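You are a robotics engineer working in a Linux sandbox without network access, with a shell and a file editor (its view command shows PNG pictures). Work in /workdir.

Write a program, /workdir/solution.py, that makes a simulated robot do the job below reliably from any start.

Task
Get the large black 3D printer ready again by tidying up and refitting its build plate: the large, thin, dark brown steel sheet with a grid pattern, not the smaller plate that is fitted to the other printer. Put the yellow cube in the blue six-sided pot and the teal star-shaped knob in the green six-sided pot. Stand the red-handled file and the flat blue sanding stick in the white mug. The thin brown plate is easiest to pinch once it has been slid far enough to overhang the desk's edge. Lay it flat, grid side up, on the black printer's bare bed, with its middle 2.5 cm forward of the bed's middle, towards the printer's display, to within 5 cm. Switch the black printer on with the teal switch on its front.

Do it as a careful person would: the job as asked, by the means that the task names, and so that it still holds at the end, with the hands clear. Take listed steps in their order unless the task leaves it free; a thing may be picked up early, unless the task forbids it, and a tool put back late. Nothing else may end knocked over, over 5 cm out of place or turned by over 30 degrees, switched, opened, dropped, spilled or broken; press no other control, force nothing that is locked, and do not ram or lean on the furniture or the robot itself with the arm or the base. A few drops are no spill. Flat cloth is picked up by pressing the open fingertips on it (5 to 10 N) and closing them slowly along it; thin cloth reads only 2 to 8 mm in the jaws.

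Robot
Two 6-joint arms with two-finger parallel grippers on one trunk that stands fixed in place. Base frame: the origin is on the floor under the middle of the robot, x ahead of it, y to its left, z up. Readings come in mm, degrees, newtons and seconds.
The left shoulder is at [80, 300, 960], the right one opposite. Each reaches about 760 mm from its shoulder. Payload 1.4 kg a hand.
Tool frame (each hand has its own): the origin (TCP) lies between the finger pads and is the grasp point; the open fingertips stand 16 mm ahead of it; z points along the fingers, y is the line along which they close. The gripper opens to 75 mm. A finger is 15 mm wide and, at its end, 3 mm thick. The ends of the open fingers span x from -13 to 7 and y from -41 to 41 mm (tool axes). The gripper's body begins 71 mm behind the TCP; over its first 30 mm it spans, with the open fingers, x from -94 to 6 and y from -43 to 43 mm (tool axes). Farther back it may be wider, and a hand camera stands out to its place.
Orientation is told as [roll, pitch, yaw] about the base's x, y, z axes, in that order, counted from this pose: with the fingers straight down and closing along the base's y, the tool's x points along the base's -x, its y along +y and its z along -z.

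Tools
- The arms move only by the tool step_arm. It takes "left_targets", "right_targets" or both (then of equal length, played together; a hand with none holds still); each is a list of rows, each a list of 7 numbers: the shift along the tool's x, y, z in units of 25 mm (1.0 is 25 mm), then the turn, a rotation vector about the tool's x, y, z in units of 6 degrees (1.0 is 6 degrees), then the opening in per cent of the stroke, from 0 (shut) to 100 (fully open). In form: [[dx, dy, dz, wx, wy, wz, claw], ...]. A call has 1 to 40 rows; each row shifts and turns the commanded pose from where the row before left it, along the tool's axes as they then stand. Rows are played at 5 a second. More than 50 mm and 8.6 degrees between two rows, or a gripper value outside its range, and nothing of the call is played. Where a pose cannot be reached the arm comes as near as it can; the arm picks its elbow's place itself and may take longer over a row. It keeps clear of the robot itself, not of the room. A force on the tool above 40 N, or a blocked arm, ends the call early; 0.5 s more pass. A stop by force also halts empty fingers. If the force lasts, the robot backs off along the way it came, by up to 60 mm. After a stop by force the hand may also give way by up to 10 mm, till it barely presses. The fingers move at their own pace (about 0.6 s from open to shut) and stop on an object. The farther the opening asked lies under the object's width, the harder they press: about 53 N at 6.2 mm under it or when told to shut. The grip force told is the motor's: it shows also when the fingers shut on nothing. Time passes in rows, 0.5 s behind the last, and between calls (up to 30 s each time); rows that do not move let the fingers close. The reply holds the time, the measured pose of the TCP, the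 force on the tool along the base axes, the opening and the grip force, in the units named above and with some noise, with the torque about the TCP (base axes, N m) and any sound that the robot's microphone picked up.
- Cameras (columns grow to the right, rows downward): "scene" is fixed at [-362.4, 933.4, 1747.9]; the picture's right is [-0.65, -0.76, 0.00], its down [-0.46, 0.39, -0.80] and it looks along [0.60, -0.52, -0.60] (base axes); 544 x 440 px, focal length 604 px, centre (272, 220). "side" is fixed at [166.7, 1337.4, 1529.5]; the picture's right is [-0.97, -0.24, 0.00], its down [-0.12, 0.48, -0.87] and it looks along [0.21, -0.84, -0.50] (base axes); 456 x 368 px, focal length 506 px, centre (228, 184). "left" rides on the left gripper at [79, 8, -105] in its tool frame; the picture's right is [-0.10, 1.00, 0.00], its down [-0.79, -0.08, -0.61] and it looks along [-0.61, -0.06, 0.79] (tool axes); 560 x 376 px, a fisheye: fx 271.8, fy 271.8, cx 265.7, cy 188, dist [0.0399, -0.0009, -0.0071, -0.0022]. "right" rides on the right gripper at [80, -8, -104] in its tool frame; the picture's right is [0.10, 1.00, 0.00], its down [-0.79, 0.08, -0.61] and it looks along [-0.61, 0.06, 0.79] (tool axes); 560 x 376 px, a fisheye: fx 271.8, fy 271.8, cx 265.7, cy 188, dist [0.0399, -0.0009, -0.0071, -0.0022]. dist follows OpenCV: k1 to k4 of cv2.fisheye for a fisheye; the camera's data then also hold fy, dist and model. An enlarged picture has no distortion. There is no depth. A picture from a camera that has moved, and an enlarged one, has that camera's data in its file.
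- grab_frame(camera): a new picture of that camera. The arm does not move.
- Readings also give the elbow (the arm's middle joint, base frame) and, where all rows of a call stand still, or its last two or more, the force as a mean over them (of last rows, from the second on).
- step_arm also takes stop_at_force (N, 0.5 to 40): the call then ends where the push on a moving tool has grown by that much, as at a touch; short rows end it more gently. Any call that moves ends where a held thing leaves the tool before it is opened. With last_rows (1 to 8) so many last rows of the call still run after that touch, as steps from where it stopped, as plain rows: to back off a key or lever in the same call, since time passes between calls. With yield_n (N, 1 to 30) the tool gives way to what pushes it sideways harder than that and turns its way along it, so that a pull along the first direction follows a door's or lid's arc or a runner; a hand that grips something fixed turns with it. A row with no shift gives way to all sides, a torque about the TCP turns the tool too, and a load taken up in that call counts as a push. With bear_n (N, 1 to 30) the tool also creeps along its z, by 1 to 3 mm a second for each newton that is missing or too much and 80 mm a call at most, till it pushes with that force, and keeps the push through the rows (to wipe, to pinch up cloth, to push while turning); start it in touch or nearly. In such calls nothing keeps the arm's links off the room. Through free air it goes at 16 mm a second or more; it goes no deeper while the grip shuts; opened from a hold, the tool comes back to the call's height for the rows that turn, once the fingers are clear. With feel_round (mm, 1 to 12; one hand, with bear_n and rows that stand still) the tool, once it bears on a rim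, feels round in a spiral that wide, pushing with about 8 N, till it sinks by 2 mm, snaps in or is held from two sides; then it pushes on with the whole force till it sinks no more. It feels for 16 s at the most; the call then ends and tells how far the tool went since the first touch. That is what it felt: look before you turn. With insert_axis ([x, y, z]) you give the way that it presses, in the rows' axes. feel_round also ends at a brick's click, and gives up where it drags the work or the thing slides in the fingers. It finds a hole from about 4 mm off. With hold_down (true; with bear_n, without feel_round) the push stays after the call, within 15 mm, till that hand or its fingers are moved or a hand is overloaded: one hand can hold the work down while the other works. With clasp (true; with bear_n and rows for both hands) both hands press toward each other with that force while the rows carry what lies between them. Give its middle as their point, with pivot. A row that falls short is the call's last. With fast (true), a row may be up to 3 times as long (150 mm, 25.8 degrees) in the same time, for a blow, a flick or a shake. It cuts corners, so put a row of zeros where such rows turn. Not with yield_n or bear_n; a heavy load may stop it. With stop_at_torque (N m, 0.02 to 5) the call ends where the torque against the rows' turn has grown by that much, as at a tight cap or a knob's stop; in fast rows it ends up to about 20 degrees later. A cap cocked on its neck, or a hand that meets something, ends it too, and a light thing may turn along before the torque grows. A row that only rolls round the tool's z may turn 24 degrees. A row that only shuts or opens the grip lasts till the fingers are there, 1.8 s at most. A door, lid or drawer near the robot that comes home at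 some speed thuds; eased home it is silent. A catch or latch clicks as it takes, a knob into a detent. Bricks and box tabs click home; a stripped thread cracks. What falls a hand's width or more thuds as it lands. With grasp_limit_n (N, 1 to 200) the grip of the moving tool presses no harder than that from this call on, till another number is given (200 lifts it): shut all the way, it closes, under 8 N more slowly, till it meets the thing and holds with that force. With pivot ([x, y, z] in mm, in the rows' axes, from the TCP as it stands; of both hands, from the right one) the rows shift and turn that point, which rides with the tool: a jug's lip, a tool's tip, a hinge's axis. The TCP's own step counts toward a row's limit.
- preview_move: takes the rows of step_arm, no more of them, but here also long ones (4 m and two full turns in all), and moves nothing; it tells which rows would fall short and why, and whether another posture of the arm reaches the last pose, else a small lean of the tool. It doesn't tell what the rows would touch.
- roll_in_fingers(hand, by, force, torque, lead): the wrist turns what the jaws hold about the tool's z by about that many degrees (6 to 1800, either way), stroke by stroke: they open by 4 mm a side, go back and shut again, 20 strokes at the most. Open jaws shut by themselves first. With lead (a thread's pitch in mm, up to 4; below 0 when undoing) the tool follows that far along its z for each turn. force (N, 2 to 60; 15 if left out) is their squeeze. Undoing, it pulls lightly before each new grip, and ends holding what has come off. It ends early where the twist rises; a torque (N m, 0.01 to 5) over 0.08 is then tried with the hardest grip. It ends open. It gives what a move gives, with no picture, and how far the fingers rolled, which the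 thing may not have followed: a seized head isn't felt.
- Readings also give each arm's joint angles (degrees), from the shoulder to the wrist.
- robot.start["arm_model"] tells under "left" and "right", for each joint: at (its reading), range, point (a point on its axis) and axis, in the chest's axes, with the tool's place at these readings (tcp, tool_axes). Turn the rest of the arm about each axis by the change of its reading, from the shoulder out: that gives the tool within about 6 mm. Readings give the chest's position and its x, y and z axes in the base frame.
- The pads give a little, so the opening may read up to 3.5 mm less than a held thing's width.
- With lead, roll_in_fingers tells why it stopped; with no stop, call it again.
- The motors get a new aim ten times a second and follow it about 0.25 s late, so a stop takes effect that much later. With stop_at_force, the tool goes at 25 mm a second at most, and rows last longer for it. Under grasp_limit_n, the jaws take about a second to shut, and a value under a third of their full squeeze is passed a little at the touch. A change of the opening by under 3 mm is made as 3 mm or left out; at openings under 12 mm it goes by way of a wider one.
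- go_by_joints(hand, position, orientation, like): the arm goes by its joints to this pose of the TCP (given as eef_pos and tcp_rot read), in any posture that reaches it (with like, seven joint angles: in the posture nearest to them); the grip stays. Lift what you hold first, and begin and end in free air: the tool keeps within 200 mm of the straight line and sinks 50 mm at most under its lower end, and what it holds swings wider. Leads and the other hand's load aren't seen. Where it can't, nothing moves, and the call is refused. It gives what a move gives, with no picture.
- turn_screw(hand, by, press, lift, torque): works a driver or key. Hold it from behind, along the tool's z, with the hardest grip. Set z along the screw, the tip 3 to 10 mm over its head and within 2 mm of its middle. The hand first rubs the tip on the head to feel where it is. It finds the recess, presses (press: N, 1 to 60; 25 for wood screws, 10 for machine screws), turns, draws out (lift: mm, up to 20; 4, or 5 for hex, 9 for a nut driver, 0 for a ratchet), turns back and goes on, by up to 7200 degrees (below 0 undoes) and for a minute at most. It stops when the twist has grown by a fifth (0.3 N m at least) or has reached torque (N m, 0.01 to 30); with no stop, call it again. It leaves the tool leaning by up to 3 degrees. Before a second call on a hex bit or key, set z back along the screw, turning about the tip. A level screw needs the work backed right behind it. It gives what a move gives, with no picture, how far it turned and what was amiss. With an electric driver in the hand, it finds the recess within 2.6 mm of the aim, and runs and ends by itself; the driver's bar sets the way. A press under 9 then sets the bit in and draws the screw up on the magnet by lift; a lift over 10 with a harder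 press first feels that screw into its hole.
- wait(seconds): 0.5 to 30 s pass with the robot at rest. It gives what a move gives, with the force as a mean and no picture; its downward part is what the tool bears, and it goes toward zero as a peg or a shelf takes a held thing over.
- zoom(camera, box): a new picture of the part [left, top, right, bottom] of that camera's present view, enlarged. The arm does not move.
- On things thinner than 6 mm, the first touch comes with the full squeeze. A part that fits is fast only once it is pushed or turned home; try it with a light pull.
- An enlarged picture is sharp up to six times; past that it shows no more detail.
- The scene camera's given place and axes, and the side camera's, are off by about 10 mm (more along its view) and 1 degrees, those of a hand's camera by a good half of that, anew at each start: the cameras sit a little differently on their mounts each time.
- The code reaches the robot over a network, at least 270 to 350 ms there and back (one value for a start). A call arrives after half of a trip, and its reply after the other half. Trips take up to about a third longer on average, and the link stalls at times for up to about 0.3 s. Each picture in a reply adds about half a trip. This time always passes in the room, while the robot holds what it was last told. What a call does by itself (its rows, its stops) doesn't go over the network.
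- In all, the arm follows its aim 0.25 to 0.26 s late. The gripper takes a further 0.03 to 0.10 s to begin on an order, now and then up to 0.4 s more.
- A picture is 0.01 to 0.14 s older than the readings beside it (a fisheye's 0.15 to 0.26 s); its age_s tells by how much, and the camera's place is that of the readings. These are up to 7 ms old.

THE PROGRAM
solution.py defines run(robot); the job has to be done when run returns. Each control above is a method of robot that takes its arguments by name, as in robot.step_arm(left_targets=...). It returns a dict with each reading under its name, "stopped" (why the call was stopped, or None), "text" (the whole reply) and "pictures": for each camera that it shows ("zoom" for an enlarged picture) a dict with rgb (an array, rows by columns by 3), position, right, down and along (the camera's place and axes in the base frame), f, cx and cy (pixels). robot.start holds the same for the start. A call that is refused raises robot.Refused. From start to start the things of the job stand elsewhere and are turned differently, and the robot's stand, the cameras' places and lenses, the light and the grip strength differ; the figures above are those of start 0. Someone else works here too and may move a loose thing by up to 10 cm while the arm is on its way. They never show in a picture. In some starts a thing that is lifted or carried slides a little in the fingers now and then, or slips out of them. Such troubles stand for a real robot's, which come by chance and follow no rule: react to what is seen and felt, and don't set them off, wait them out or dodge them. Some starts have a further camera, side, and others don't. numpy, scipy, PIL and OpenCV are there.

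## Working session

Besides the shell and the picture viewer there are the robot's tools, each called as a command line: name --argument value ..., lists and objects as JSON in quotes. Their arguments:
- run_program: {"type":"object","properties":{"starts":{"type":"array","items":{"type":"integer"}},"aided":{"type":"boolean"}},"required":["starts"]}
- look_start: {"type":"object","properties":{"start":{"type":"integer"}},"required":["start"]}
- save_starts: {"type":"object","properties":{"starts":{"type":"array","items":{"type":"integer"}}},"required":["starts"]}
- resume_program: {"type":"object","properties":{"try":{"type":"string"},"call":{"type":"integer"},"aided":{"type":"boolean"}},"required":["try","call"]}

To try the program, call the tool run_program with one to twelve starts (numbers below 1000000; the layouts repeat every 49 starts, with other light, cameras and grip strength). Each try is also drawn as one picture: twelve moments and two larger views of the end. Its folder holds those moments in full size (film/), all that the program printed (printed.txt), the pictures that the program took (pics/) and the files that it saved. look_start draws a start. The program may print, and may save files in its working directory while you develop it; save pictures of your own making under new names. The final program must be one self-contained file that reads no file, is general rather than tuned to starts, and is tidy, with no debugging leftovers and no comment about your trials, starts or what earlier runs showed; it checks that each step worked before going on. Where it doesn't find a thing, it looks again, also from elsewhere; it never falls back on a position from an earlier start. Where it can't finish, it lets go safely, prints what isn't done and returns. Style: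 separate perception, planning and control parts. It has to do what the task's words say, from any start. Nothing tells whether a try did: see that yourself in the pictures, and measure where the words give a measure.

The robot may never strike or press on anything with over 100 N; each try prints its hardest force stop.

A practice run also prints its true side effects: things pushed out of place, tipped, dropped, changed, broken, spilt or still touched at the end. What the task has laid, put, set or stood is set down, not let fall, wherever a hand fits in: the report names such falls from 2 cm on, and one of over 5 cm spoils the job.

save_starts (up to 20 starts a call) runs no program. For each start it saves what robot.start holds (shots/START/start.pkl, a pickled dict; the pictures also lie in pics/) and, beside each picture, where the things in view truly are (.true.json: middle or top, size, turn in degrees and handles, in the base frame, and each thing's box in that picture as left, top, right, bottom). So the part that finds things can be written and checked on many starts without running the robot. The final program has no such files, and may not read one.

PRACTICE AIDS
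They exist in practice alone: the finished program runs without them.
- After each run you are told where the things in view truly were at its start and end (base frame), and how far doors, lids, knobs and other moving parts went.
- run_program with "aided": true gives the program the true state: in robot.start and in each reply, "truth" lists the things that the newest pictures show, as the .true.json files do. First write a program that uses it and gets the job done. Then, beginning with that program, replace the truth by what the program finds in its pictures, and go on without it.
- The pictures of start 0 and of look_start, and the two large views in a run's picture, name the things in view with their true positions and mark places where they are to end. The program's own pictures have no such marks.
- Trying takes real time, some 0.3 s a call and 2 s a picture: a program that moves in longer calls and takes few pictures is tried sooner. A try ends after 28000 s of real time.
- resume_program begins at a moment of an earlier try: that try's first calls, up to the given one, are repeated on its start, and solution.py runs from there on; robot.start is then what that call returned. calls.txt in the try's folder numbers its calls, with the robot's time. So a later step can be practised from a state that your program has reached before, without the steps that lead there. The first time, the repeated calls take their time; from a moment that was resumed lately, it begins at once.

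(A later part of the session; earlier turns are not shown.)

```bash
cd /workdir && cat src/40_planning.py src/45_plans.py src/50_control.py
```

```text
# ======================================================================================
# Planning
# ======================================================================================


def block(frame, xs, ys, zs, radius=0.0):
    """An upright obstacle: a box in a level frame, its sides pushed out by the radius."""
    middle = apply(frame, (np.mean(xs), np.mean(ys), np.mean(zs)))
    return np.r_[middle, frame[:2, 0], np.ptp(xs) / 2, np.ptp(ys) / 2, np.ptp(zs) / 2, radius]


def post(at, radius, top):
    return block(pose((at[0], at[1], 0.0)), (0, 0), (0, 0), (DESK - 50, top), radius)


ROBOT_BODY = [block(pose(), (-90, 172), (-445, 445), (825, 895)), post((-40, 0), 45, 2000),
              post((60, 300), 60, 1010), post((60, -300), 60, 1010)]
HAND_BALLS = np.array([*([x, y, -87, 17] for x in (-78, -44, -10) for y in (-33, 0, 33)),
                       [-44, 0, -118, 33], [-44, 0, -145, 33], [82, 0, -107, 23], [35, 0, -120, 11]], float)
FINGERTIP_BALLS = 10      # So many of the fingers' balls, the first ones, stand for their tips.


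def finger_balls(opening):
    half = opening / 2
    edges = ((2, 1, 13, 4), (-12, 1, 7, 4), (2, 2, 0, 5), (-22, 2, -8, 5), (1, 4, -15, 6),
             (-1, 7, -30, 9), (-33, 4, -28, 7), (-40, 6, -40, 9), (-5, 11, -52, 14), (-45, 9, -52, 13), (-57, 9, -66, 13))
    return np.array([[x, side * (half + y), z, radius] for x, y, z, radius in edges for side in (-1, 1)], float)


def distances(balls, blocks):
    """For each ball, its distance from the nearest obstacle."""
    blocks = np.asarray(blocks)
    x, y, z = np.moveaxis(balls[:, None, :3] - blocks[:, :3], -1, 0)
    cos, sin = blocks[:, 3:5].T
    outside = np.maximum(np.abs([x * cos + y * sin, y * cos - x * sin]) - blocks[:, 5:7].T[:, None], 0.0)
    aside, above = np.hypot(*outside) - blocks[:, 8], np.abs(z) - blocks[:, 7]
    apart = np.where((aside > 0) & (above > 0), np.hypot(aside, above), np.maximum(aside, above))
    return apart.min(axis=1) - balls[:, 3]


class Planner:
    """Chooses poses and paths of one arm that are in reach and clear of the obstacles."""

    def __init__(self, calibration, side, blocks, opening=FULL_OPENING, load=()):
        self.calibration, self.side, self.kinematics = calibration, side, calibration.kinematics[side]
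        self.things, self.blocks = list(blocks), ROBOT_BODY + list(blocks)
        self.balls = np.r_[np.reshape(load, (-1, 4)), finger_balls(opening), HAND_BALLS]
        self.foremost = len(load) + FINGERTIP_BALLS

    def holding(self, opening, load=()):
        return Planner(self.calibration, self.side, self.things, opening, load)

    def azimuth(self, point):
        return heading(point[:2] - self.kinematics.root[:2])

    def clearance(self, joints, touching=False):
        """Free millimetres round the hand and forearm; touching lets fingers and load come close to things."""
        tool = self.calibration.tool(self.side, joints)
        read, (elbow, wrist, hand), axis = self.kinematics.chain(joints)
        links = apply(tool @ inverse(read), [(elbow + wrist) / 2, wrist, hand, hand - 62 * axis])
        balls = np.r_[carried(self.balls, tool), np.c_[links, (42, 46, 40, 40)]]
        heights = balls[:, 2] - balls[:, 3] - DESK
        room = distances(balls, self.blocks)
        if touching:
            heights[:-len(HAND_BALLS) - len(links)] = np.inf
            room[:self.foremost] += 8.0
        return min(room.min(), heights.min())

    def penalty(self, poses, touching):
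        total = 0.0
        for tool in poses:
            joints, margin = self.calibration.joints(self.side, tool)
            room = self.clearance(joints, touching) if margin >= 3 else -1.0
            if room < 4:
                return math.inf
            strain = 10 * max(0.0, self.kinematics.stretch(joints) - 2.0)
            total = max(total, 1.5 * max(0.0, 9 - margin) + strain + max(0.0, 18 - room))
        return total

    def best(self, options, touching=False, accept=None):
        """The cheapest feasible of options, each a cost and a list of poses; None if there is none."""
        least, chosen = math.inf, None
        for cost, poses in sorted(options, key=lambda option: option[0]):
            if cost >= least:
                break
            cost += self.penalty(poses, touching)
            if cost < least and (accept is None or accept(poses)):
                least, chosen = cost, poses
        return chosen

    def line(self, start, end):
        """Joint waypoints along the straight way between two poses."""
        parts = max(1, math.ceil(gap(start, end) / 15))
        return [self.calibration.joints(self.side, between(start, end, part / parts))[0] for part in range(1, parts + 1)]

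    def route(self, start, end):
        """Joint waypoints from one posture to another, raised as far as it takes to stay clear."""
        def raised(joints, by):
            return np.clip(joints + by * np.array([0, -1, 0, 0.5, 0, 0]), Kinematics.LOW + 3, Kinematics.HIGH - 3)

        ends = [self.clearance(joints) for joints in (start, end)]
        most, chosen = -math.inf, None
        for first, second in sorted(itertools.product((0, 5, 11, 20, 32), repeat=2), key=sum):
            corners = [start, raised(start, first), raised(end, second), end]
            path = np.concatenate([np.linspace(a, b, 2 + int(np.abs(b - a).max() / 3))[1:]
                                   for a, b in zip(corners, corners[1:])])
            spare = min(self.clearance(joints) - min(25.0, *(room - 1 + np.abs(joints - at).max()
                                                             for room, at in zip(ends, (start, end))))
                        for joints in path)
            if spare > most:
                most, chosen = spare, path
            if spare >= 0:
                break
        return chosen if most > -18 else None

    def viewpoint(self, target, distance, pitch=5.0, turn=0.0, angle=18.0, asides=(0.0,)):
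        """A pose that shows the target from a distance, this angle away from the fingers' direction."""
        target = np.asarray(target, float)
        seen = self.calibration.mount(self.side)[:3, 3]
        options = []
        for tilt, swing, scale, aside in itertools.product((0, 8, -8, 16, 25, 35, 45), (0, 15, -15, 35, -35),
                                                           (1, 0.85, 1.2), asides):
            axes = hand_axes(self.azimuth(target) + turn + swing, pitch + tilt)
            ray = rot(y=-angle) @ rot(x=aside) @ UP
            options.append((abs(tilt) + 0.4 * abs(swing) + 60 * abs(scale - 1),
                            [pose(target - axes @ (seen + scale * distance * ray), axes)]))
        chosen = self.best(options)
        return chosen and chosen[0]


def touching_with(point, axes, at):
    """The pose with these axes whose point, given in the tool's frame, lies at a place."""
    return pose(at - axes @ np.asarray(point, float), axes)


def backed(tool, by):
    return tool @ pose((0.0, 0.0, -by))


def carried(balls, frame):
    return np.c_[apply(frame, balls[:, :3]), balls[:, 3]]
RODS_IN_MUG = object()


def obstacles(scene, without=()):
    """Blocks for all that is known to stand on the desk; a guard over what has not been seen yet."""
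    blocks = []
    for kind, frame in scene.frames.items():
        if kind in without or kind in scene.stowed:
            continue
        if kind is PRINTER:
            boxes = (PRINTER_PANEL, PRINTER_BED, *PRINTER_BOXES)
            blocks += [block(frame, *box) for box in boxes if box not in without]
        else:
            blocks.append(block(frame, kind.span, (0, 0), (-50, kind.height), kind.radius))
    if MUG in scene.frames:
        blocks.append(post(scene.frames[MUG][:3, 3], MUG_HANDLE_REACH, DESK + MUG_HANDLE_TOP))
    if scene.stowed & {FILE, STICK}:
        mug = pose(scene.frames[MUG][:3, 3], rot(z=scene.lean or 0))
        if RODS_IN_MUG not in without:
            blocks.append(post(mug[:3, 3], 62.0, DESK + 155))
        elif scene.lean is not None:
            blocks.append(block(mug, (42, 56), (0, 0), (0, 143), 6.0))
    if not {BLUE_POT, GREEN_POT, MUG} <= set(scene.frames) and scene.surveying:
        blocks.append(block(pose(), (200, 950), (-900, 900), (DESK, DESK + 100)))
    if PRINTER not in scene.frames:
        blocks.append(block(pose(), (545, 950), (-900, 20), (DESK, DESK + 600)))
    return blocks


def spread_for(kind):
    """The jaws' opening on the way to a thing."""
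    return kind.width + 22.0


def plan_pinch(planner, kind, frame):
    """Poses before and at a shallow pinch of the cube, or of the knob by its hub."""
    azimuth, facing = planner.azimuth(frame[:3, 3]), heading(frame[:2, 0])
    yaws = facing + np.arange(0, 360, 90) if kind is CUBE else azimuth + np.array([0, 25, -25, 50, -50, 90, -90])
    pad, height = ((-3, 0, 10), 19.0) if kind is CUBE else ((-1, 0, 11), 21.0)
    options = []
    for yaw, pitch in itertools.product(yaws, (20, 10, 30, 0, 42, 55)):
        grasp = touching_with(pad, hand_axes(yaw, pitch), apply(frame, (0, 0, height)))
        options.append((0.15 * abs(wrap(yaw - azimuth)) + 0.6 * abs(pitch - 20), [backed(grasp, 55), grasp]))
    return planner.best(options, touching=True)


def opening_in_pot(kind):
    return kind.width + 5.0


def plan_drop(planner, kind, pot, held):
    """Poses above a pot, and as deep in it as the fingers can open without touching its rim."""
    azimuth, floor = planner.azimuth(pot[:3, 3]), apply(pot, (0, 0, FLOOR))
    pitch_for_level = math.degrees(math.atan2(-held[0, 2], -held[2, 2]))
    options = []
    for swing, pitch, extra in itertools.product((0, 20, -20, 45, -45, 80, -80), range(-1, 72, 8), (0, 10)):
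        down = touching_with(apply(held, kind.middle), hand_axes(azimuth + swing, pitch), floor + kind.middle[2] * UP)
        edges = apply(down, finger_edges(opening_in_pot(kind))) - pot[:3, 3]
        over_rim = edges[np.hypot(*edges[:, :2].T) > POT_MOUTH - 2.5, 2].min()
        fall = max(10.0, HOLDERS[kind].height + 4 - over_rim) + extra
        if fall < 42:
            drop = shifted(down, fall * UP)
            options.append((0.1 * abs(swing) + 0.8 * fall + 0.3 * abs(pitch - pitch_for_level),
                            [shifted(drop, (76 - fall) * UP), drop]))
    return planner.best(options)


def rod_grasps(planner, kind, holds, pitches):
    """Costs and poses before and at grasps of a rod; a hold is a frame, a place along its x and a cost."""
    for (way, x, cost), pitch, lean in itertools.product(holds, pitches, (0, 10, -10, 20, -20)):
        yaw = heading(-way[:2, 0])
        lowest = (-4, 0, TIP) if pitch <= 0 else (FINGER_FACE, 0, TIP)
        height = (1.5 if kind is FILE else -0.5) + 0.2 * abs(lean)
        grasp = touching_with(lowest, hand_axes(yaw, pitch, lean), apply(way, (x, 0, height)))
        effort = 0.5 * abs(pitch - pitches[0]) + 2 * abs(lean) + 0.05 * abs(wrap(yaw - planner.azimuth(way[:3, 3])))
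        yield cost + effort, [backed(grasp, 60), grasp]


def plan_rod_grasp(planner, kind, frame, can_stand):
    """A grasp near one end of a rod that lets it be stood up; else any grasp, to lay it out anew."""
    ways = (frame, frame @ pose(rotation=rot(z=180)))
    if kind is FILE:
        ends, places = [(frame, x, cost) for x, cost in ((0, 0), (12, 4), (-14, 4), (24, 9))], (0, 22, -22)
    else:
        ends, places = [(way, x, cost) for way in ways for x, cost in ((-52, 0), (-38, 6))], (0, 28, -28, 55, -55)
    anywhere = [(way, x, 0.1 * abs(x)) for way in ways for x in places]
    return (planner.best(rod_grasps(planner, kind, ends, (-18, -26, -9, 0, 10, 20)), touching=True,
                         accept=lambda poses: can_stand(in_hand(kind, poses[1], frame)))
            or planner.best(rod_grasps(planner, kind, anywhere, (10, 0, -15, 22, 35, 48)), touching=True))


def in_hand(kind, tool, frame):
    """A thing's frame in the tool's once the jaws have centred it; the stick's x is towards the camera's side."""
    held = inverse(tool) @ frame
    middle, axes = apply(held, (0, 0, kind.height / 2)) * (1, 0, 1), held[:3, :3]
    if kind.is_rod:
        along = held[:3, 0] * (1, 0, 1) * (np.sign(held[0, 0]) if kind is STICK else 1.0)
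        along, across = along / np.linalg.norm(along), (0.0, -np.sign(along[0]), 0.0)
        axes = np.array([along, across, np.cross(along, across)]).T
    return pose(middle, axes) @ pose((0, 0, -kind.height / 2))


def plan_laying_out(planner, kind, held, plate):
    """Poses above and at a free place on the plate, where a held rod will be easy to take again."""
    options = []
    for x, y, turn in itertools.product((10, -40, 60), (0, 60, -60), range(-180, 180, 30)):
        place = apply(plate, (x, y, PLATE_TOP - DESK + 1))
        frame = pose(place, rot(z=planner.azimuth(place) + 180 + turn))
        if distances(carried(kind.balls, frame), planner.blocks).min() > 20:
            put = frame @ inverse(held)
            options.append((0.1 * (abs(x - 10) + abs(y)) + 0.2 * abs(abs(turn) - 30), [shifted(put, 50 * UP), put]))
    return planner.best(options, touching=True)


def plan_standing(planner, kind, mug, held, lean):
    """Poses that stand a held rod in the mug: before it, high and low over it, on its floor, and drawn back.

    The first rod is slanted to one side; the next goes in beside the one that leans there already.
    """
    azimuth, depth = planner.azimuth(mug[:3, 3]), MUG.height - FLOOR
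    foot, upright = apply(held, (kind.span[1], 0, kind.height / 2)), 90 - math.degrees(math.atan2(held[2, 0], held[0, 0]))
    places = ([(np.zeros(3), slant) for slant in (13, -13, 0)] if lean is None
              else [(rot(z=lean + turn)[:, 0], 0) for turn in (90, -90)])
    options = []
    for swing, tilt, (side, slant) in itertools.product((0, 15, -15, 32, -32, 50, -50), (0, -8, 8, -16, 16, 24), places):
        axes, ahead = hand_axes(azimuth + swing, upright + tilt, slant), rot(z=azimuth + swing)[:, 0]
        up = axes @ held[:3, 0] / (axes @ held[:3, 0])[2]
        cost = 0.15 * abs(swing) + 0.8 * abs(tilt) + (12 if lean is None and not slant else 0) + 3 * side @ ahead
        if lean is not None:
            ends = 18 * side + np.outer((-depth / 2, depth / 2), up - UP)
            room = min(27 - np.linalg.norm(ends, axis=1).max(), (ends @ side).min() - 10)
            cost += 3 + 3 * max(0.0, 6 - room) if room > 0 else math.inf
        middle = mug[:3, 3] + (FLOOR + depth / 2) * UP + 18 * side
        over, stood = (touching_with(foot, axes, middle + rise * up) for rise in (depth / 2 + 18, 2 - depth / 2))
        high = shifted(over, (8 if lean is None else 42) * UP)
        options.append((cost, [shifted(high, -65 * ahead), high, over, stood, shifted(backed(stood, 60), 30 * UP)]))
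    return planner.best(options, touching=True)


def tab_grips(yaws=(90, -90)):
    """Costs and tool poses, in the plate's frame, for pinching its tab from above."""
    for yaw, pitch in itertools.product(yaws, (0, 12, -12, 24, -22, 35)):
        lowest = (-4, 0, TIP) if pitch < 0 else (FINGER_FACE, 0, TIP) if pitch else (0, 0, TIP)
        yield 0.3 * abs(pitch), touching_with(lowest, hand_axes(yaw, pitch), np.array([TAB_X, 0.0, -2.0]))


def at_tab(printer, x, y, height, lean=0.0):
    """The plate's pose when its tab is at this place in the printer's frame, its far edge raised by the lean."""
    return printer @ pose((x, y, height), rot(y=-lean)) @ pose((-TAB_X, 0, 0))


def level_on_bed(printer, plate):
    """Where a plate comes to lie that is let down on the bed from this pose."""
    return printer @ level(inverse(printer) @ plate, BED_HEIGHT)


def plan_slide(planner, plate, goal):
    """Poses above and on the tab, and on and above it once the plate has been slid to the goal."""
    options = [(cost, [shifted(plate @ grip, 55 * UP), plate @ grip, between(plate, goal, 0.5) @ grip, goal @ grip,
                       shifted(goal @ grip, 55 * UP)]) for cost, grip in tab_grips()]
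    return planner.best(options, touching=True)


def plan_carry(planner, plate, printer):
    """Poses above and on the tab, then up, across, in and down on to the bed, and off the tab again.

    Where the arm is too short to lay it level, the plate goes in with its far edge raised, and may end
    short of its goal, but with its middle well over the bed.
    """
    start = apply(inverse(printer) @ plate, (TAB_X, 0, 0))
    front, high = UPRIGHTS_FRONT - 35 - SHEET_DEPTH / 2 + TAB_X, BED_HEIGHT + 22
    lifted = at_tab(printer, min(start[0], front), start[1], high, 3.0)
    way = [between(shifted(plate, 25 * UP), lifted, part) for part in (0.0, 0.5, 1.0)]
    way += [at_tab(printer, front, y, high, 3.0) for y in ((start[1] + BED_Y) / 2, BED_Y)]
    options = []
    for (cost, grip), short, lean in itertools.product(tab_grips(), (0, 12, 25, 38, 50), (2, 5, 8, 11)):
        x = SHEET_GOAL_X + TAB_X - short
        resting = BED_HEIGHT - (BED_FRONT - x) * math.tan(math.radians(lean))
        last = [at_tab(printer, x, BED_Y, resting + rise, lean) for rise in (20.0, -3.0)]
        off = [at_tab(printer, x - back, BED_Y, BED_HEIGHT + rise, lean) for back, rise in ((9, 16), (24, 42))]
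        options.append((cost + 0.5 * short + 2.5 * lean,
                        [shifted(plate @ grip, 55 * UP), *(frame @ grip for frame in (plate, *way, *last, *off))]))
    return planner.best(options, touching=True)


def plan_handover(left, right, plate, printer):
    """The left hand's slide to a place where the plate overhangs the desk's edge and the right can take it."""
    now = apply(inverse(printer) @ plate, (TAB_X, 0, 0))
    nearest = PRINTER_SIDE + SHEET_WIDTH / 2 + 22
    for overhang, further in itertools.product((20, 45, 0), (0, 30, 70, -10)):
        goal = at_tab(printer, DESK_EDGE - overhang, min(nearest + further, max(now[1], nearest - 15)), 0.0)
        goal[2, 3] = DESK
        slide = plan_slide(left, plate, goal)
        if slide and plan_carry(right, goal, printer):
            return slide
    return None


def plan_push(planner, plate, printer):
    """Poses that push the plate home on the bed, with a finger against each half of its tab."""
    goal = at_tab(printer, SHEET_GOAL_X + TAB_X, apply(inverse(printer) @ plate, (TAB_X, 0, 0))[1], BED_HEIGHT)
    options = []
    for pitch in (38, 45, 31):
        press = touching_with((-19, 0, 3), hand_axes(0, pitch), np.array([TAB_X - TAB_DEPTH / 2, 0.0, TAB_HEIGHT / 2]))
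        before, after = (frame @ shifted(press, (-22, 0, 0)) for frame in (plate, goal))
        options.append((abs(pitch - 38), [shifted(before, 45 * UP), before, goal @ press, after, shifted(after, 45 * UP)]))
    return planner.best(options, touching=True)


def plan_switch(planner, printer, beyond, deeper):
    """Poses of the shut fingers off the panel, beside the switch, past its on position, and off again."""
    options = []
    start, end = SWITCH_WIDTH / 2 + 11, SWITCH_WIDTH / 2 + 3 - SWITCH_TRAVEL
    places = ((12, start, 24), *((-1, y, -2 - deeper) for y in (start, end - beyond, end + 4)), (12, end + 4, 24))
    for pitch, swing in itertools.product((42, 50, 34, 26, 18), (0, 12, -12, 25, -25)):
        axes = hand_axes(heading(printer[:2, 0]) + swing, pitch)
        options.append((0.6 * abs(pitch - 42) + abs(swing),
                        [touching_with((-5, 0, TIP), axes, apply(printer @ PANEL, place)) for place in places]))
    return planner.best(options, touching=True)
# ======================================================================================
# Control
# ======================================================================================


def read_pose(reply, side):
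    roll, pitch, yaw = reply[side + "_tcp_rot"]
    return pose(reply[side + "_eef_pos"], rot(z=yaw) @ rot(y=pitch) @ rot(x=roll) @ FINGERS_DOWN)


def camera_pose(picture):
    left, _, right = np.linalg.svd(np.array([picture["right"], picture["down"], picture["along"]]).T)
    return pose(picture["position"], left @ right)


class Arm:
    """Drives one arm along joint paths, making up for the play that friction leaves in its joints."""

    PLAY = np.array([0.23, 0.8, 0.45, 0.38, 0.35, 0.3])

    def __init__(self, robot, side, calibration):
        self.robot, self.side, self.calibration = robot, side, calibration
        self.kinematics = calibration.kinematics[side]
        self.lens = Lens(robot.start["pictures"][side])
        self._take(robot.start)
        self.aim, self.way, self.opening = self.reading, np.zeros(6), FULL_OPENING

    def _take(self, reply):
        self.reply = reply
        self.reading = read_pose(reply, self.side)
        self.joints = self.kinematics.solve(self.reading)
        self.width = reply[self.side + "_grip_width"]

    @property
    def pose(self):
        return self.calibration.tool(self.side, self.joints)

    @property
    def offset(self):
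        """How far the command lies beyond the joints, play aside: the mark of a load or a touch."""
        return self.kinematics.solve(self.aim) - self.joints - self.PLAY * self.way

    def _send(self, aims):
        goals = []
        for start, end in zip([self.aim, *aims], aims):
            parts = max(1, math.ceil(gap(start, end) / 42))
            goals += [between(start, end, part / parts) for part in range(1, parts + 1)]
        for first in range(0, len(goals), 40):
            batch = goals[first:first + 40]
            steps = [difference(*leg) / (25, 25, 25, 6, 6, 6) for leg in zip([self.aim, *batch], batch)]
            rows = [[*step.tolist(), 100 * self.opening / FULL_OPENING] for step in steps]
            try:
                reply = self.robot.step_arm(**{self.side + "_targets": rows})
            except self.robot.Refused as refusal:
                raise Trouble(f"the {self.side} arm refused a move: {refusal}") from refusal
            self._take(reply)
            self.aim = batch[-1]
            if reply["stopped"] or gap(self.aim, self.reading) > 45:
                self.aim, self.way = self.reading, np.zeros(6)
                raise Trouble(f"the {self.side} arm was stopped: {reply['stopped']}")

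    def follow(self, path, speed=180.0, offset=0.0):
        """Go through joint waypoints, easing in and out; the speed is in millimetres a second.

        A nearly straight elbow is given extra time, as the hand then lags behind its readings.
        """
        path = np.array([self.joints, *path])
        margins = [self.kinematics.margin(joints) for joints in path]
        if min(margins[1:]) < min(0.7, margins[0] - 1.0):
            raise Trouble(f"the way is out of the {self.side} arm's reach")
        poses = [self.kinematics.forward(joints) for joints in path]
        stretching = 0.9 * speed * np.abs(np.diff([self.kinematics.stretch(joints) for joints in path]))
        marks = np.cumsum(np.r_[0.0, np.maximum([gap(*leg) for leg in zip(poses, poses[1:])], stretching + 1e-6)])
        for count in itertools.count(2):
            ramp = np.arange(count) + 0.6
            shares = np.minimum(1.0, np.minimum(ramp / 2.5, ramp[::-1] / 3))
            if marks[-1] / shares.sum() <= speed / 5:
                break
        aims, last = [], self.joints
        for mark in marks[-1] * np.cumsum(shares) / shares.sum():
            joints = np.array([np.interp(mark, marks, column) for column in path.T])
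            moved = np.abs(joints - last) > 0.06
            self.way, last = np.where(moved, np.sign(joints - last), self.way), np.where(moved, joints, last)
            aims.append(self.kinematics.forward(joints + offset + self.PLAY * self.way))
        self._send(aims)

    def settle(self, joints, within, tries=2):
        """Let the arm come to rest, and then take up what it is still short of these joints."""
        for attempt in range(1 + tries):
            if gap(self.reading, self.kinematics.forward(joints)) <= within:
                break
            miss = (joints - self.joints) * (attempt > 0)
            turning = miss * self.way < -0.25
            self.way = np.where(turning | (self.way == 0), np.sign(miss), self.way)
            step = miss * (miss * self.way > 0) + 1.4 * self.PLAY * self.way * turning
            self._send([self.kinematics.forward(self.kinematics.solve(self.aim) + step)])

    def grip(self, opening):
        self.opening = float(np.clip(opening, 0.0, FULL_OPENING))
        self._send([self.aim])

    def look(self):
        picture = self.robot.grab_frame(camera=self.side)["pictures"][self.side]
        tool = camera_pose(picture) @ inverse(self.calibration.mounts[self.side])
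        view = View(self.side, self.lens, picture["rgb"], self.kinematics.solve(tool), self.width)
        self.calibration.place(view)
        return view
```

```bash
cd /workdir && cat src/60_job.py
```

```text
# ======================================================================================
# The job
# ======================================================================================


class Job:
    """The left hand tidies the plate and slides it over; the right lays it on the bed and works the switch."""

    TAB_OPENING, ROD_OPENING = 50.0, 44.0

    def __init__(self, robot):
        start, height = robot.start, robot.start["chest position"][2]
        kinematics = {side: Kinematics((60.0, y, height)) for side, y in (("left", 300.0), ("right", -300.0))}
        mounts = {side: inverse(read_pose(start, side)) @ camera_pose(start["pictures"][side]) for side in kinematics}
        self.calibration = Calibration(kinematics, mounts)
        self.scene = Scene(self.calibration)
        self.left, self.right = (Arm(robot, side, self.calibration) for side in kinematics)
        self.holding = self.held = None   # The kind of thing in the left hand, and its pose in the tool's frame.
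        self.way_back = []                # While the right hand has the plate: the poses that it came by.
        self.laid = None                  # The plate's pose, once it is on the bed.
        self.calibrated = set()

    # ----- Moving and looking -----

    def planner(self, arm, without=(), opening=None):
        holding = self.holding if arm is self.left else None
        if opening is None:
            opening = holding.width if holding else arm.opening
        return Planner(self.calibration, arm.side, obstacles(self.scene, (holding, *without)), opening,
                       carried(holding.balls, self.held) if holding else ())

    def travel(self, arm, goal, speed=200.0):
        path = self.planner(arm).route(arm.joints, self.calibration.joints(arm.side, goal)[0])
        if path is None:
            raise Trouble(f"the {arm.side} arm has no free way")
        arm.follow(path, speed)

    def straight(self, arm, *goals, speed=80.0, offset=0.0, within=None):
        planner = self.planner(arm)
        path = [joints for leg in zip((arm.pose, *goals), goals) for joints in planner.line(*leg)]
        arm.follow(path, speed, offset)
        if within:
            arm.settle(path[-1], within)

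    def lower(self, arm, goal):
        """Go down in short steps, as far as nothing holds the hand back; give the height that is left."""
        start = arm.pose
        steps = math.ceil(gap(start, goal) / 28)
        for step in range(1, steps + 1):
            aim = between(start, goal, step / steps)
            self.straight(arm, aim)
            if arm.pose[2, 3] > aim[2, 3] + 9:
                self.straight(arm, arm.pose)
                break
        return arm.pose[2, 3] - goal[2, 3]

    def park(self, arm):
        sign = 1 if arm is self.left else -1
        self.travel(arm, pose((250.0, sign * 540.0, 1000.0), hand_axes(sign * 50, 10)))

    def look(self, arm):
        view = arm.look()
        self.scene.take(view)
        if self.holding and arm is self.left:
            kind = self.holding
            if arm.width < kind.width / 2:
                raise Trouble(f"the {kind.name} has slipped out")
            parts = [box_points(kind.span, (-kind.radius, kind.radius), (0, kind.height))] if kind.is_rod else kind.parts
            view.hide([apply(view.pose @ inverse(view.mount) @ self.held, part) for part in parts])
        return view

    def views(self, arm, places):
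        """Views of those places that the arm can look at; each is a list of arguments for a viewpoint."""
        for place in places:
            viewpoint = self.planner(arm).viewpoint(*place)
            if viewpoint is not None:
                self.travel(arm, viewpoint)
                yield self.look(arm)

    def locate(self, kind):
        """Look for a thing with the left hand, first round the place where it last was; give that view."""
        asides = (27, -27) if self.holding else (0,)
        places = [((x, y, DESK), 380, 0, 0, 20, asides) for y in (330, 90, 560) for x in (450, 700)]
        if kind in self.scene.frames:
            last = apply(self.scene.frames[kind], kind.middle)
            near, pitch = (320, 10) if kind is MUG else (250, 0)
            places[:0] = [(last, near + back, pitch, turn, 17, asides) for back, turn in ((0, 0), (110, 35), (70, -45))]
        for view in self.views(self.left, places):
            if self.scene.notice(kind, [view], within=320):
                return view
        raise Trouble(f"the {kind.name} is not to be seen")

    def approach(self, arm, where, plan, seen, seek, what, fixed=2):
        """Go to a plan's first pose and look again, until the thing has stayed where it was planned for.

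        What doesn't show from there is sought from farther off. Gives the plan's poses, so many of them
        as are fixed to the thing set right by the last look.
        """
        stayed = False
        for _ in range(4):
            frame = where()
            poses = plan(frame)
            if poses is None:
                raise Trouble(f"the {arm.side} hand cannot get at the {what}")
            self.travel(arm, poses[0])
            if not seen(self.look(arm)) and not stayed:
                seek()
                stayed = apart(frame, where()) < 7
            elif gap(frame, where()) < 25 and apart(frame, where()) < 12:
                return [where() @ inverse(frame) @ tool if index < fixed else tool for index, tool in enumerate(poses)]
        raise Trouble(f"the {what} is not where the {arm.side} hand expects it")

    def approach_thing(self, kind, plan):
        return self.approach(self.left, lambda: self.scene.frames[kind], plan,
                             lambda view: self.scene.notice(kind, [view], within=160), lambda: self.locate(kind), kind.name)

    def set_down(self):
        """Put down what the left hand holds; if it has slipped out, note where it will have fallen."""
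        arm, kind = self.left, self.holding
        if arm.width > kind.width / 2:
            back = shifted(self.scene.frames[kind] @ inverse(self.held), 2 * UP)
            above, put = (kind.is_rod and plan_laying_out(self.planner(arm), kind, self.held, self.calibration.plate())
                          or (backed(back, 45), back))
            self.travel(arm, above)
            self.lower(arm, put)
        self.scene.frames[kind] = level(arm.pose @ self.held, PLATE_TOP)
        self.holding = None

    def let_go(self, arm):
        """After trouble: set down what the hand still holds, open it and lift it clear."""
        if arm is self.left and self.holding:
            self.set_down()
        if arm is self.right and self.way_back:
            way_back, self.way_back = self.way_back, []
            if arm.width > TAB_DEPTH / 2:
                self.straight(arm, *way_back, speed=70.0)
        if arm.opening == 0:
            arm.grip(arm.width + 15)
        planner = self.planner(arm)
        for clear in (shifted(backed(arm.pose, 40), 20 * UP), backed(arm.pose, 30), shifted(arm.pose, (-20, 0, 30))):
            if self.calibration.joints(arm.side, clear)[1] > 2 and planner.clearance(arm.joints) < 30:
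                self.straight(arm, clear)
                break

    def attempt(self, arm, step, tries=1):
        """Try a step until it goes through; tell whether it did."""
        for _ in range(tries):
            try:
                step()
                return True
            except Trouble as trouble:
                print(f"Trouble: {trouble}.")
            try:
                self.let_go(arm)
            except Trouble as trouble:
                print(f"Trouble while letting go: {trouble}.")
        return False

    # ----- Getting to know the desk -----

    def find_printer(self):
        places = [((x, y, 790), 400, 5) for x, y in ((480, -330), (480, -220), (480, -460), (400, -330))]
        if not any(self.scene.notice(PRINTER, [view]) for view in self.views(self.right, places)):
            raise Trouble("the black printer is not to be seen")

    def find_plate(self, arm):
        """Find the plate afresh."""
        places = [((480, y, DESK), 410, 0) for y in ((150, 280, 30) if arm is self.left else (0, -130, 130))]
        if self.scene.plate_on_desk:
            places[:0] = [(self.calibration.plate()[:3, 3], distance, 0, turn) for distance, turn in ((370, 0), (400, 30))]
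        for view in self.views(arm, places):
            if view.saw_plate or self.scene.refit_plate(view, plate_spots(view)):
                return view
        raise Trouble("the build plate is not to be seen on the desk")

    def calibrate(self, arm):
        """Look at the plate from several sides, with the open fingers against the desk's wood."""
        sides = ((260, 330, 0, 0, 30), (150, 300, -10, 70), (0, 300, -5, -60), (200, 300, -10, 40), (300, 280, -15, 0))
        if arm is self.right:
            sides = ((40, 330, 0, 0), (60, 300, -10, 45), (0, 300, 15, -30), (150, 300, -10, 25), (200, 330, 0, 60))
        middle, views = self.calibration.plate()[:3, 3], []
        arm.opening = FULL_OPENING
        for view in self.views(arm, [(middle + (0, y, 0), *rest) for y, *rest in sides]):
            views.append(view)
            if len(views) > 1 and arm.side not in self.calibrated and self.calibration.use_fingers(views):
                self.calibrated.add(arm.side)
            if len(views) > 2 and arm.side in self.calibrated:
                break
        return views

    def survey(self):
        views = [self.find_plate(self.left), *self.views(self.left, [((720, 400, 790), 420, 10), ((470, 450, 770), 400, 0)])]
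        views += self.calibrate(self.left)
        for view in views:
            if not view.saw_plate:
                self.calibration.place(view)
        for kind in (*HOLDERS, BLUE_POT, GREEN_POT, MUG):
            if not self.scene.notice(kind, views):
                self.attempt(self.left, lambda: self.locate(kind))
        self.scene.surveying = False

    # ----- Tidying -----

    def standing(self, kind, held):
        planner = self.planner(self.left, (kind, RODS_IN_MUG)).holding(self.ROD_OPENING)
        crowded = self.scene.stowed & {FILE, STICK}
        return plan_standing(planner, kind, self.scene.frames[MUG], held, self.scene.lean if crowded else None)

    def pick(self, kind):
        arm = self.left
        arm.opening = spread_for(kind)

        def plan(frame):
            planner = self.planner(arm, (kind,))
            if kind.is_rod:
                return plan_rod_grasp(planner, kind, frame, lambda held: self.standing(kind, held))
            return plan_pinch(planner, kind, frame)

        before, grasp = self.approach_thing(kind, plan)
        self.straight(arm, before, grasp, speed=60.0, within=2.0)
        arm.grip(0)
        if not 0.6 * kind.width < arm.width < kind.width + 4:
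            raise Trouble(f"the fingers missed the {kind.name}")
        self.holding, self.held = kind, in_hand(kind, arm.pose, self.scene.frames[kind])
        self.straight(arm, shifted(between(grasp, before, 0.2), 4 * UP), before)

    def release(self, opening):
        """Let go of the held thing in its holder."""
        arm, kind = self.left, self.holding
        if arm.width < kind.width / 2:
            raise Trouble(f"the {kind.name} has slipped out")
        self.holding = None
        self.scene.stowed.add(kind)
        self.scene.frames[kind] = level(arm.pose @ self.held, PLATE_TOP)
        arm.grip(opening)
        if arm.width < opening - 2:
            arm.grip(arm.width - 3)

    def put_in_pot(self, kind):
        arm, pot = self.left, HOLDERS[kind]
        above, inside = self.approach_thing(pot, lambda frame: plan_drop(self.planner(arm, (pot,)), kind, frame, self.held))
        self.straight(arm, above, inside, speed=50.0)
        if arm.pose[2, 3] > inside[2, 3] + 12:
            self.straight(arm, above)
            raise Trouble(f"the {kind.name} does not go into the {pot.name}")
        self.release(opening_in_pot(kind))
        self.straight(arm, above)

    def stand_in_mug(self, kind):
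        arm = self.left
        for _ in range(2):
            if self.standing(kind, self.held):
                self.locate(MUG)
            poses = self.standing(kind, self.held)
            if poses is None:
                raise Trouble(f"the {kind.name} cannot be stood up as it is held")
            before, high, over, stood, back = poses
            self.travel(arm, before, speed=170.0)
            self.straight(arm, high, over, within=2.5)
            if self.lower(arm, stood) < 30 and hidden_by_mug(self.look(arm), arm.pose @ self.held, kind, self.scene.frames[MUG]):
                self.release(self.ROD_OPENING)
                return self.straight(arm, back)
            self.straight(arm, over, high, before)
        raise Trouble(f"the {kind.name} does not go into the mug")

    def stow(self, kind):
        """Put a thing in its holder and see that it is there."""
        holder = HOLDERS[kind]

        def move():
            if self.holding:
                self.let_go(self.left)
            for unseen in {holder, kind} - set(self.scene.frames):
                self.locate(unseen)
            self.pick(kind)
            (self.stand_in_mug if kind.is_rod else self.put_in_pot)(kind)

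        def check():
            self.left.opening = 0.0
            if not shows_inside(self.locate(holder), kind, self.scene.frames[holder]):
                self.locate(kind)
                if apart(self.scene.frames[kind], self.scene.frames[holder]) > holder.radius / 2:
                    return self.scene.stowed.discard(kind)
            self.scene.stowed.add(kind)

        for _ in range(5):
            self.attempt(self.left, move)
            if not self.attempt(self.left, check, tries=2):
                return False
            if kind in self.scene.stowed:
                return True
        return False

    # ----- The plate -----

    def pinch_tab(self, arm, plan):
        """Pinch the plate by the tab on its front edge; give the rest of the plan's poses."""
        def seen(view):
            return view.saw_plate or self.scene.refit_plate(view, [self.calibration.plate()])

        arm.opening = self.TAB_OPENING
        above, on, *rest = self.approach(arm, self.calibration.plate, plan, seen, lambda: self.find_plate(arm), "plate")
        self.straight(arm, above, on, speed=55.0)
        arm.grip(0)
        if abs(arm.width - TAB_DEPTH) > 4:
            raise Trouble("the fingers missed the plate's tab")
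        return rest

    def hand_over(self):
        """Slide the plate over the desk's edge and towards the printer."""
        arm = self.left

        def plan(plate):
            left, right = (self.planner(hand, opening=self.TAB_OPENING) for hand in (self.left, self.right))
            return plan_handover(left, right, plate, self.scene.frames[PRINTER])

        self.park(self.right)
        self.find_plate(arm)
        midway, end, above = self.pinch_tab(arm, plan)
        grip = inverse(arm.pose) @ self.calibration.plate()
        try:
            self.straight(arm, *(shifted(tool, 2 * UP) for tool in (midway, end)), speed=90.0)
        finally:
            self.calibration.put_plate(arm.pose @ grip, 8.0, 3.0)
        arm.grip(self.TAB_OPENING)
        self.straight(arm, above)
        self.park(arm)

    def measure_printer(self):
        switch = apply(self.scene.frames[PRINTER] @ PANEL, (0, -55, 0))
        for view in self.views(self.right, [(switch, 250, 25, turn) for turn in (0, 20, -20)]):
            if self.scene.notice(PRINTER, [view], within=120):
                return view
        raise Trouble("the printer's front is not to be seen")

    def carry_plate(self):
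        arm = self.right
        self.find_plate(arm)
        if arm.side not in self.calibrated:
            self.calibrate(arm)
        arm.opening = 0.0
        self.measure_printer()
        printer = self.scene.frames[PRINTER]
        first, *way, over, down, off, away = self.pinch_tab(arm, lambda plate: plan_carry(self.planner(arm), plate, printer))
        grip, self.way_back = inverse(arm.pose) @ self.calibration.plate(), [arm.pose]
        self.straight(arm, first, speed=40.0)
        self.straight(arm, shifted(first, 12 * UP), speed=40.0, within=3.0)
        load = arm.offset
        self.scene.plate_on_desk = False
        for leg in (way[:3], way[3:], [over]):
            self.way_back.insert(0, arm.pose)
            self.straight(arm, *leg, speed=110.0, offset=load)
            if arm.width < TAB_DEPTH / 2:
                raise Trouble("the plate has slipped out")
        self.laid = level_on_bed(printer, over @ grip)
        arm.settle(self.calibration.joints(arm.side, over)[0], 4.0, 1)
        self.straight(arm, down, speed=35.0, offset=arm.offset)
        self.laid, self.way_back = level_on_bed(printer, arm.pose @ grip), []
        arm.grip(self.TAB_OPENING + 10)
        self.straight(arm, off, away)

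    def seat_plate(self):
        """See where the plate lies on the bed, and push it home if it is short."""
        arm, printer = self.right, self.scene.frames[PRINTER]
        for pushes in range(3):
            arm.opening = 0.0
            tab = apply(self.laid, (TAB_X + 40, 0, 0))
            for view in self.views(arm, [(tab, 290, 25, turn, 16) for turn in (0, 25, -25)]):
                plate = plate_on_bed(view, self.laid)
                if plate is not None:
                    break
            else:
                raise Trouble("the plate is not to be seen on the bed")
            self.laid = plate
            miss = apply(inverse(printer), plate[:3, 3])[:2] - (SHEET_GOAL_X, BED_Y)
            arm.opening = self.TAB_OPENING
            poses = plan_push(self.planner(arm, (PRINTER_BED,)), plate, printer) if miss[0] < -15 and pushes < 2 else None
            if poses is None:
                break
            self.travel(arm, poses[0])
            self.straight(arm, poses[1])
            self.straight(arm, poses[2], speed=40.0)
            self.straight(arm, *poses[3:])
            self.laid = poses[2] @ inverse(poses[1]) @ shifted(plate, (-22, 0, 0))
        if np.linalg.norm(miss) > 45:
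            raise Trouble(f"the plate lies {np.linalg.norm(miss):.0f} mm from its place")

    def refit_plate(self):
        if self.scene.on_plate():
            return False
        self.attempt(self.left, self.hand_over, tries=3)
        for _ in range(4):
            if self.attempt(self.right, self.carry_plate) or self.laid is not None:
                return self.attempt(self.right, self.seat_plate, tries=2)
        return False

    # ----- The switch -----

    def switch_on(self):
        arm = self.right
        arm.opening = 0.0
        for push in ((7.0, 0.0), (13.0, 2.0), (20.0, 4.0), (28.0, 6.0), None):
            travel = switch_travel(self.measure_printer(), self.scene.frames[PRINTER])
            if travel is not None and travel > SWITCH_TRAVEL - 3.5:
                return
            if push is None:
                break
            off, beside, past, eased, away = self.approach(
                arm, lambda: self.scene.frames[PRINTER],
                lambda printer: plan_switch(self.planner(arm, (PRINTER_PANEL,)), printer, *push),
                lambda view: self.scene.notice(PRINTER, [view], within=40), self.measure_printer, "switch", fixed=5)
            self.straight(arm, off, beside, speed=40.0, within=1.5)
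            offset = arm.offset
            self.straight(arm, past, speed=25.0, offset=offset)
            self.straight(arm, eased, away, speed=50.0, offset=offset)
        raise Trouble("the switch does not stay on")

    def run(self):
        """Do the steps in their order; give what is left undone."""
        for arm, rise in ((self.right, (-40, 0, 90)), (self.left, (0, 0, 70))):
            arm.opening = 0.0
            self.straight(arm, shifted(arm.pose, rise), speed=180.0)
        self.attempt(self.right, self.find_printer, tries=2)
        self.attempt(self.right, lambda: self.park(self.right))
        self.attempt(self.left, self.survey, tries=2)
        undone = [f"the {kind.name} is not in the {holder.name}" for kind, holder in HOLDERS.items() if not self.stow(kind)]
        if not self.refit_plate():
            undone.append("the plate is not in its place on the bed")
        if not self.attempt(self.right, self.switch_on, tries=2):
            undone.append("the printer is not switched on")
        for arm in (self.left, self.right):
            self.attempt(arm, lambda: self.park(arm))
        return undone


def run(robot):
    undone = Job(robot).run()
    print("Not done: " + "; ".join(undone) + "." if undone else "All done.")
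```

```bash
cd /workdir && cat dev/dbg.py dev/build.py dev/rv.py dev/sm.py dev/lg.sh dev/ed.py
```

```text
import pickle, time, traceback, functools
np.set_printoptions(precision=1,suppress=True,linewidth=220)
_OUT=open('out.txt','w');_S={'t':0.0,'n':0,'truth':{},'depth':0,'views':[]}
def _p(*a): print('%6.1f #%d'%(_S['t'],_S['n']),'  '*_S['depth'],*a,file=_OUT,flush=True)
_TN={'yellow cube':'test cube','teal knob':'printed star knob','file':'hand file','sanding stick':'sanding stick'}
def _held(job):
    t=_S.pop('fresh',None);k=job.holding
    if not (t and k): return []
    f=job.left.pose@job.held;c=apply(f,(np.mean(k.span),0,k.height/2));d=np.array(t['centre'])-c
    out=['| d',d,'foot',t['foot_top_z'][0]]
    if k.is_rod:
        L=np.ptp(k.span);e=t['foot_top_z'][1]-t['foot_top_z'][0];R=math.hypot(L,k.height)
        out+=['el %.0f/%.0f'%(abs(math.degrees(math.asin(f[2,0]))),math.degrees(math.asin(min(1,e/R))-math.atan2(k.height,L))),'tilt %.0f/%d'%(math.degrees(math.acos(f[2,2])),t['tilt'])]
    return out
_ji=Job.__init__
def _jinit(s,r): _ji(s,r);_S['job']=s
Job.__init__=_jinit
class _Robot:
    def __init__(s,r): s.r=r;s.start=r.start;s.Refused=r.Refused;s.note(r.start)
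    def note(s,rep):
        _S['t']=rep.get('time',_S['t'])
        for t in rep.get('truth',[]) or []:
            k=t['name']+(str(round(t['yaw']/8)) if 'pot' in t['name'] else '');old=_S['truth'].get(k);_S['truth'][k]=t
            f=lambda t:(t.get('centre'),t.get('yaw'),t.get('tilt'),t.get('foot_top_z'),t.get('now'))
            job=_S.get('job');hold=job and job.holding and _TN[job.holding.name]==k
            if old is not None and f(old)!=f(t) and not hold and any(w in k for w in ('cube','knob','file','stick','pot','mug','plate','portal','spool','switch')):
                if 'now' in t or 'centre' not in t or np.abs(np.subtract(t['centre'],old['centre'])).max()>1.5: _p('   TRUTH',k,*f(t))
                else: _S['truth'][k]=dict(t,centre=old['centre'])
            if hold: _S['fresh']=t
    def __getattr__(s,n):
        def call(**k):
            rep=getattr(s.r,n)(**k);_S['n']+=1;s.note(rep)
            if rep.get('stopped'): _p('STOP',rep['stopped'])
            return rep
        return call
def _wrap(cls,name,show=None):
    f=getattr(cls,name)
    def g(self,*a,**k):
        if show is None: _p(name,*[getattr(x,'name',getattr(x,'side','')) for x in a]);_S['depth']+=1
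        try: r=f(self,*a,**k)
        except Trouble as e:
            if show is None: _p('!',e)
            raise
        finally:
            if show is None: _S['depth']-=1
        if show: show(self,r,*a,**k)
        return r
    setattr(cls,name,g)
for _n in 'find_printer find_plate calibrate survey pick put_in_pot stand_in_mug locate hand_over carry_plate seat_plate switch_on let_go pinch_tab'.split(): _wrap(Job,_n)
def _arm(a): return (a.side[0],a.pose[:3,3].round().astype(int),'F',np.array(a.reply[a.side+'_force']).round().astype(int),'w',a.width,*(_held(_S['job']) if a.side=='left' else []))
_wrap(Job,'straight',lambda s,r,a,*g,**k:_p('st',*_arm(a),'err',(a.pose-g[-1])[:3,3],'%.1f'%np.linalg.norm(difference(a.pose,g[-1])[3:])))
_wrap(Job,'travel',lambda s,r,a,g,**k:_p('tr',*_arm(a),'q',a.joints.round().astype(int)))
_wrap(Arm,'grip',lambda s,r,*a,**k:_p('grip',a,*_arm(s)))
def _look(s,v,a):
    _p('look',len(_S['views']),'plate',v.saw_plate,s.calibration.state[40:],)
    _S['views'].append((v.side,v.raw,v.joints,v.opening,v.pose,v.mount,v.saw_plate,_S['n'],dict(_S['truth']),s.holding and s.holding.name,s.held,{k.name:f for k,f in s.scene.frames.items()},s.calibration.state.copy()))
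_wrap(Job,'look',_look)
_st=Job.straight
def _straight(s,arm,*g,**k):
    _st(s,arm,*g,**k)
    if EXTRA_LOOKS and arm is s.left and s.holding and s.holding.is_rod and apart(arm.pose,s.scene.frames[MUG])<70: s.look(arm)
Job.straight=_straight
EXTRA_LOOKS=False
_vi=View.__init__
def _init(s,side,lens,rgb,*a): _vi(s,side,lens,rgb,*a);s.raw=rgb
View.__init__=_init
def _fn(name,show):
    f=globals()[name]
    def g(*a,**k):
        r=f(*a,**k);show(r,*a,**k);return r
    globals()[name]=g
_fn('find',lambda r,v,kind,*a:r[1]>0.3 and _p('  find',kind.name,'%.2f'%r[1],r[0][:3,3],'%.0f'%heading(r[0][:2,0])))
_fn('shows_inside',lambda r,*a:_p('  inside',r))
_fn('rod_lean',lambda r,*a:r is not None and _p('  lean',r))
_fn('hidden_by_mug',lambda r,*a:_p('  hidden',r))
_fn('switch_travel',lambda r,*a:_p('  travel',r))
_fn('plate_on_bed',lambda r,v,e:_p('  on bed',e[:3,3],None if r is None else (r[:3,3],heading(r[:2,0]))))
_wrap(Calibration,'use_fingers',lambda s,r,v:_p('  fingers',r,s.state[s.SLOTS[v[0].side]][6:12]))
_J=[]
_fo=Arm.follow
def _follow(s,path,speed=180.0,offset=0.0):
    q0=s.joints.copy();w0=s.way.copy();a0=s.kinematics.solve(s.aim);_fo(s,path,speed,offset)
    j=_S['job'];_J.append(dict(n=_S['n'],side=s.side,q0=q0,w0=w0,a0=a0,path=np.array(path),aim=s.kinematics.solve(s.aim),q=s.joints.copy(),way=s.way.copy(),speed=speed,offset=offset,hold=bool(j.holding and s.side=='left' or j.way_back),F=s.reply[s.side+'_force']))
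Arm.follow=_follow
_se=Arm.settle
def _settle(s,q,*a):
    t=s.kinematics.forward(q);n=_S['n'];e=(s.reading-t)[:3,3];_se(s,q,*a);_p('settle',_S['n']-n,e,(s.reading-t)[:3,3])
Arm.settle=_settle
_run=run
def run(robot):
    try:
        r=_Robot(robot);_run(r)
        if 'truth' in robot.start: r.grab_frame(camera='scene');_p([(k,t.get('now')) for k,t in _S['truth'].items() if 'now' in t])
    except Exception:
        traceback.print_exc(file=_OUT);print(traceback.format_exc()[-600:])
    finally:
        pickle.dump(_J,open('joints.pkl','wb'));_p('end');print('time',_S['t'])
        pickle.dump(({h:robot.start['pictures'][h] for h in ('left','right')},_S['views']),open('views.pkl','wb'))
import glob,sys
def source(extra=None, upto='99'):
    s=''.join(open(f).read().rstrip('\n')+'\n\n\n' for f in sorted(glob.glob('/workdir/src/*.py')) if f.split('/')[-1][:2]<=upto)
    if extra: s+=open(extra).read()
    return s.rstrip('\n')+'\n'
if __name__=='__main__':
    open('/workdir/solution.py','w').write(source(sys.argv[1] if len(sys.argv)>1 else None))
# replay helper: load the views of a run
from off import *
def load(run):
    import glob
    d=glob.glob('/workdir/runs/%s*'%run)[0]
    pics,vs=pickle.load(open(d+'/views.pkl','rb'))
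    lens={h:Lens(pics[h]) for h in pics}
    out=[]
    class L(list):
        def view(s,i):
            side,raw,joints,opening,po,mount,saw,n,truth,holding,held,frames,state=s[i]
            v=View(side,lens[side],raw,joints,opening);v.place(po,mount);v.raw=raw;v.truth=truth;v.holding=holding;v.held=held;v.frames=frames;v.saw_plate=saw;v.tool=po@inverse(mount);v.state=state
            return v
    return L(vs)
KINDS={k.name:k for k in (CUBE,KNOB,STICK,FILE,BLUE_POT,GREEN_POT,MUG,PRINTER)}
def draw(v,items,scale=2):
    im=cv2.resize(v.raw,None,fx=scale,fy=scale,interpolation=cv2.INTER_CUBIC)
    for kind,frame,col in items:
        pts,_=silhouette(kind.face or kind.parts,(inverse(frame)@v.pose)[:3,3])
        if kind is FILE: pts=np.r_[pts,[[x,y,6] for x in range(35,126,4) for y in (-5,5)]]
        for p in v.project(apply(frame,pts)):
            cv2.circle(im,(int((p[0]+.5)*scale),int((p[1]+.5)*scale)),1,col,-1)
    return im
def save(ims,cols=2,name='v/a.png'):
    h=max(i.shape[0] for i in ims);w=max(i.shape[1] for i in ims)
    rows=-(-len(ims)//cols);big=np.zeros((rows*h,cols*w,3),np.uint8)
    for k,i in enumerate(ims): big[k//cols*h:k//cols*h+i.shape[0],k%cols*w:k%cols*w+i.shape[1]]=i
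    cv2.imwrite('/workdir/'+name,big[...,::-1])
# summary of runs: in-hand slips, moved things, troubles, weak finds
import sys,glob,re,numpy as np
for d in sorted(sum((glob.glob('/workdir/runs/%s*'%a) for a in sys.argv[1:]),[]),key=lambda d:(d.split('/')[-1][:3],int(d.split('start')[-1]))):
    L=open(d+'/out.txt').read().splitlines();out=[];last=None;ctx=''
    for l in L:
        t=l.split()[0]
        m=re.search(r'#\d+ +(pick|put_in_pot|stand_in_mug|hand_over|carry_plate|seat_plate|switch_on|survey)(.*)',l)
        if m: ctx=m.group(1)+m.group(2)
        if m and m.group(1)=='pick': last=None
        m=re.search(r'\| d \[(.*?)\](.*?)(err|q|$)',l)
        if m and 'grip' not in l:
            dd=np.array(m.group(1).split(),float);tl=re.search(r'tilt (\d+)/(\d+)',l);tl=int(tl.group(2))-int(tl.group(1)) if tl else 0
            if last is not None and (np.abs(dd-last[0]).max()>5.5 or abs(tl-last[1])>3): out.append('%s slip %s d%s tilt%+d'%(t,ctx,np.round(dd-last[0]),tl-last[1]))
            last=dd,tl
        if re.search(r'STOP|hidden False|inside False|Traceback|fingers False',l) or re.search(r'#\d+ +! ',l): 
            s=' '.join(l.split()[2:])[:110]
            if not out or s not in out[-1]: out.append(t+' '+s)
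        if 'TRUTH' in l and not re.search('switch',l):
            n=' '.join(l.split()[3:])
            if not((ctx.split()[0] in('put_in_pot','stand_in_mug') and re.search('cube|knob|file|stick',n)) or (ctx in('hand_over','carry_plate','seat_plate') and 'build plate' in n)): out.append(t+' '+ctx+': '+re.sub(r'\.0| None','',n))
    print(d.split('/')[-1],L[-1].split()[0]);[print('   ',o) for o in out[:14]]
#!/bin/bash
# lg.sh run from to [maxlines]
f=$(ls -d /workdir/runs/$1*|head -1)/out.txt
awk -v a="$2" -v b="$3" '!s&&$0~a{s=1;print;next} s&&$0~b{exit} s' $f | sed -e 's/  */ /g' -e 's/\[ /[/g' -e 's/ None//' | head -${4:-60}
class Ed:
    def __init__(s,f): s.f='/workdir/'+f;s.s=open(s.f).read()
    def sub(s,a,b):
        assert s.s.count(a)==1,(s.f,a,s.s.count(a)); s.s=s.s.replace(a,b); return s.w()
    def cut(s,a,b,new):
        i=s.s.index(a);j=s.s.index(b,i);s.s=s.s[:i]+new+s.s[j:]; return s.w()
    def w(s): open(s.f,'w').write(s.s); return s
```

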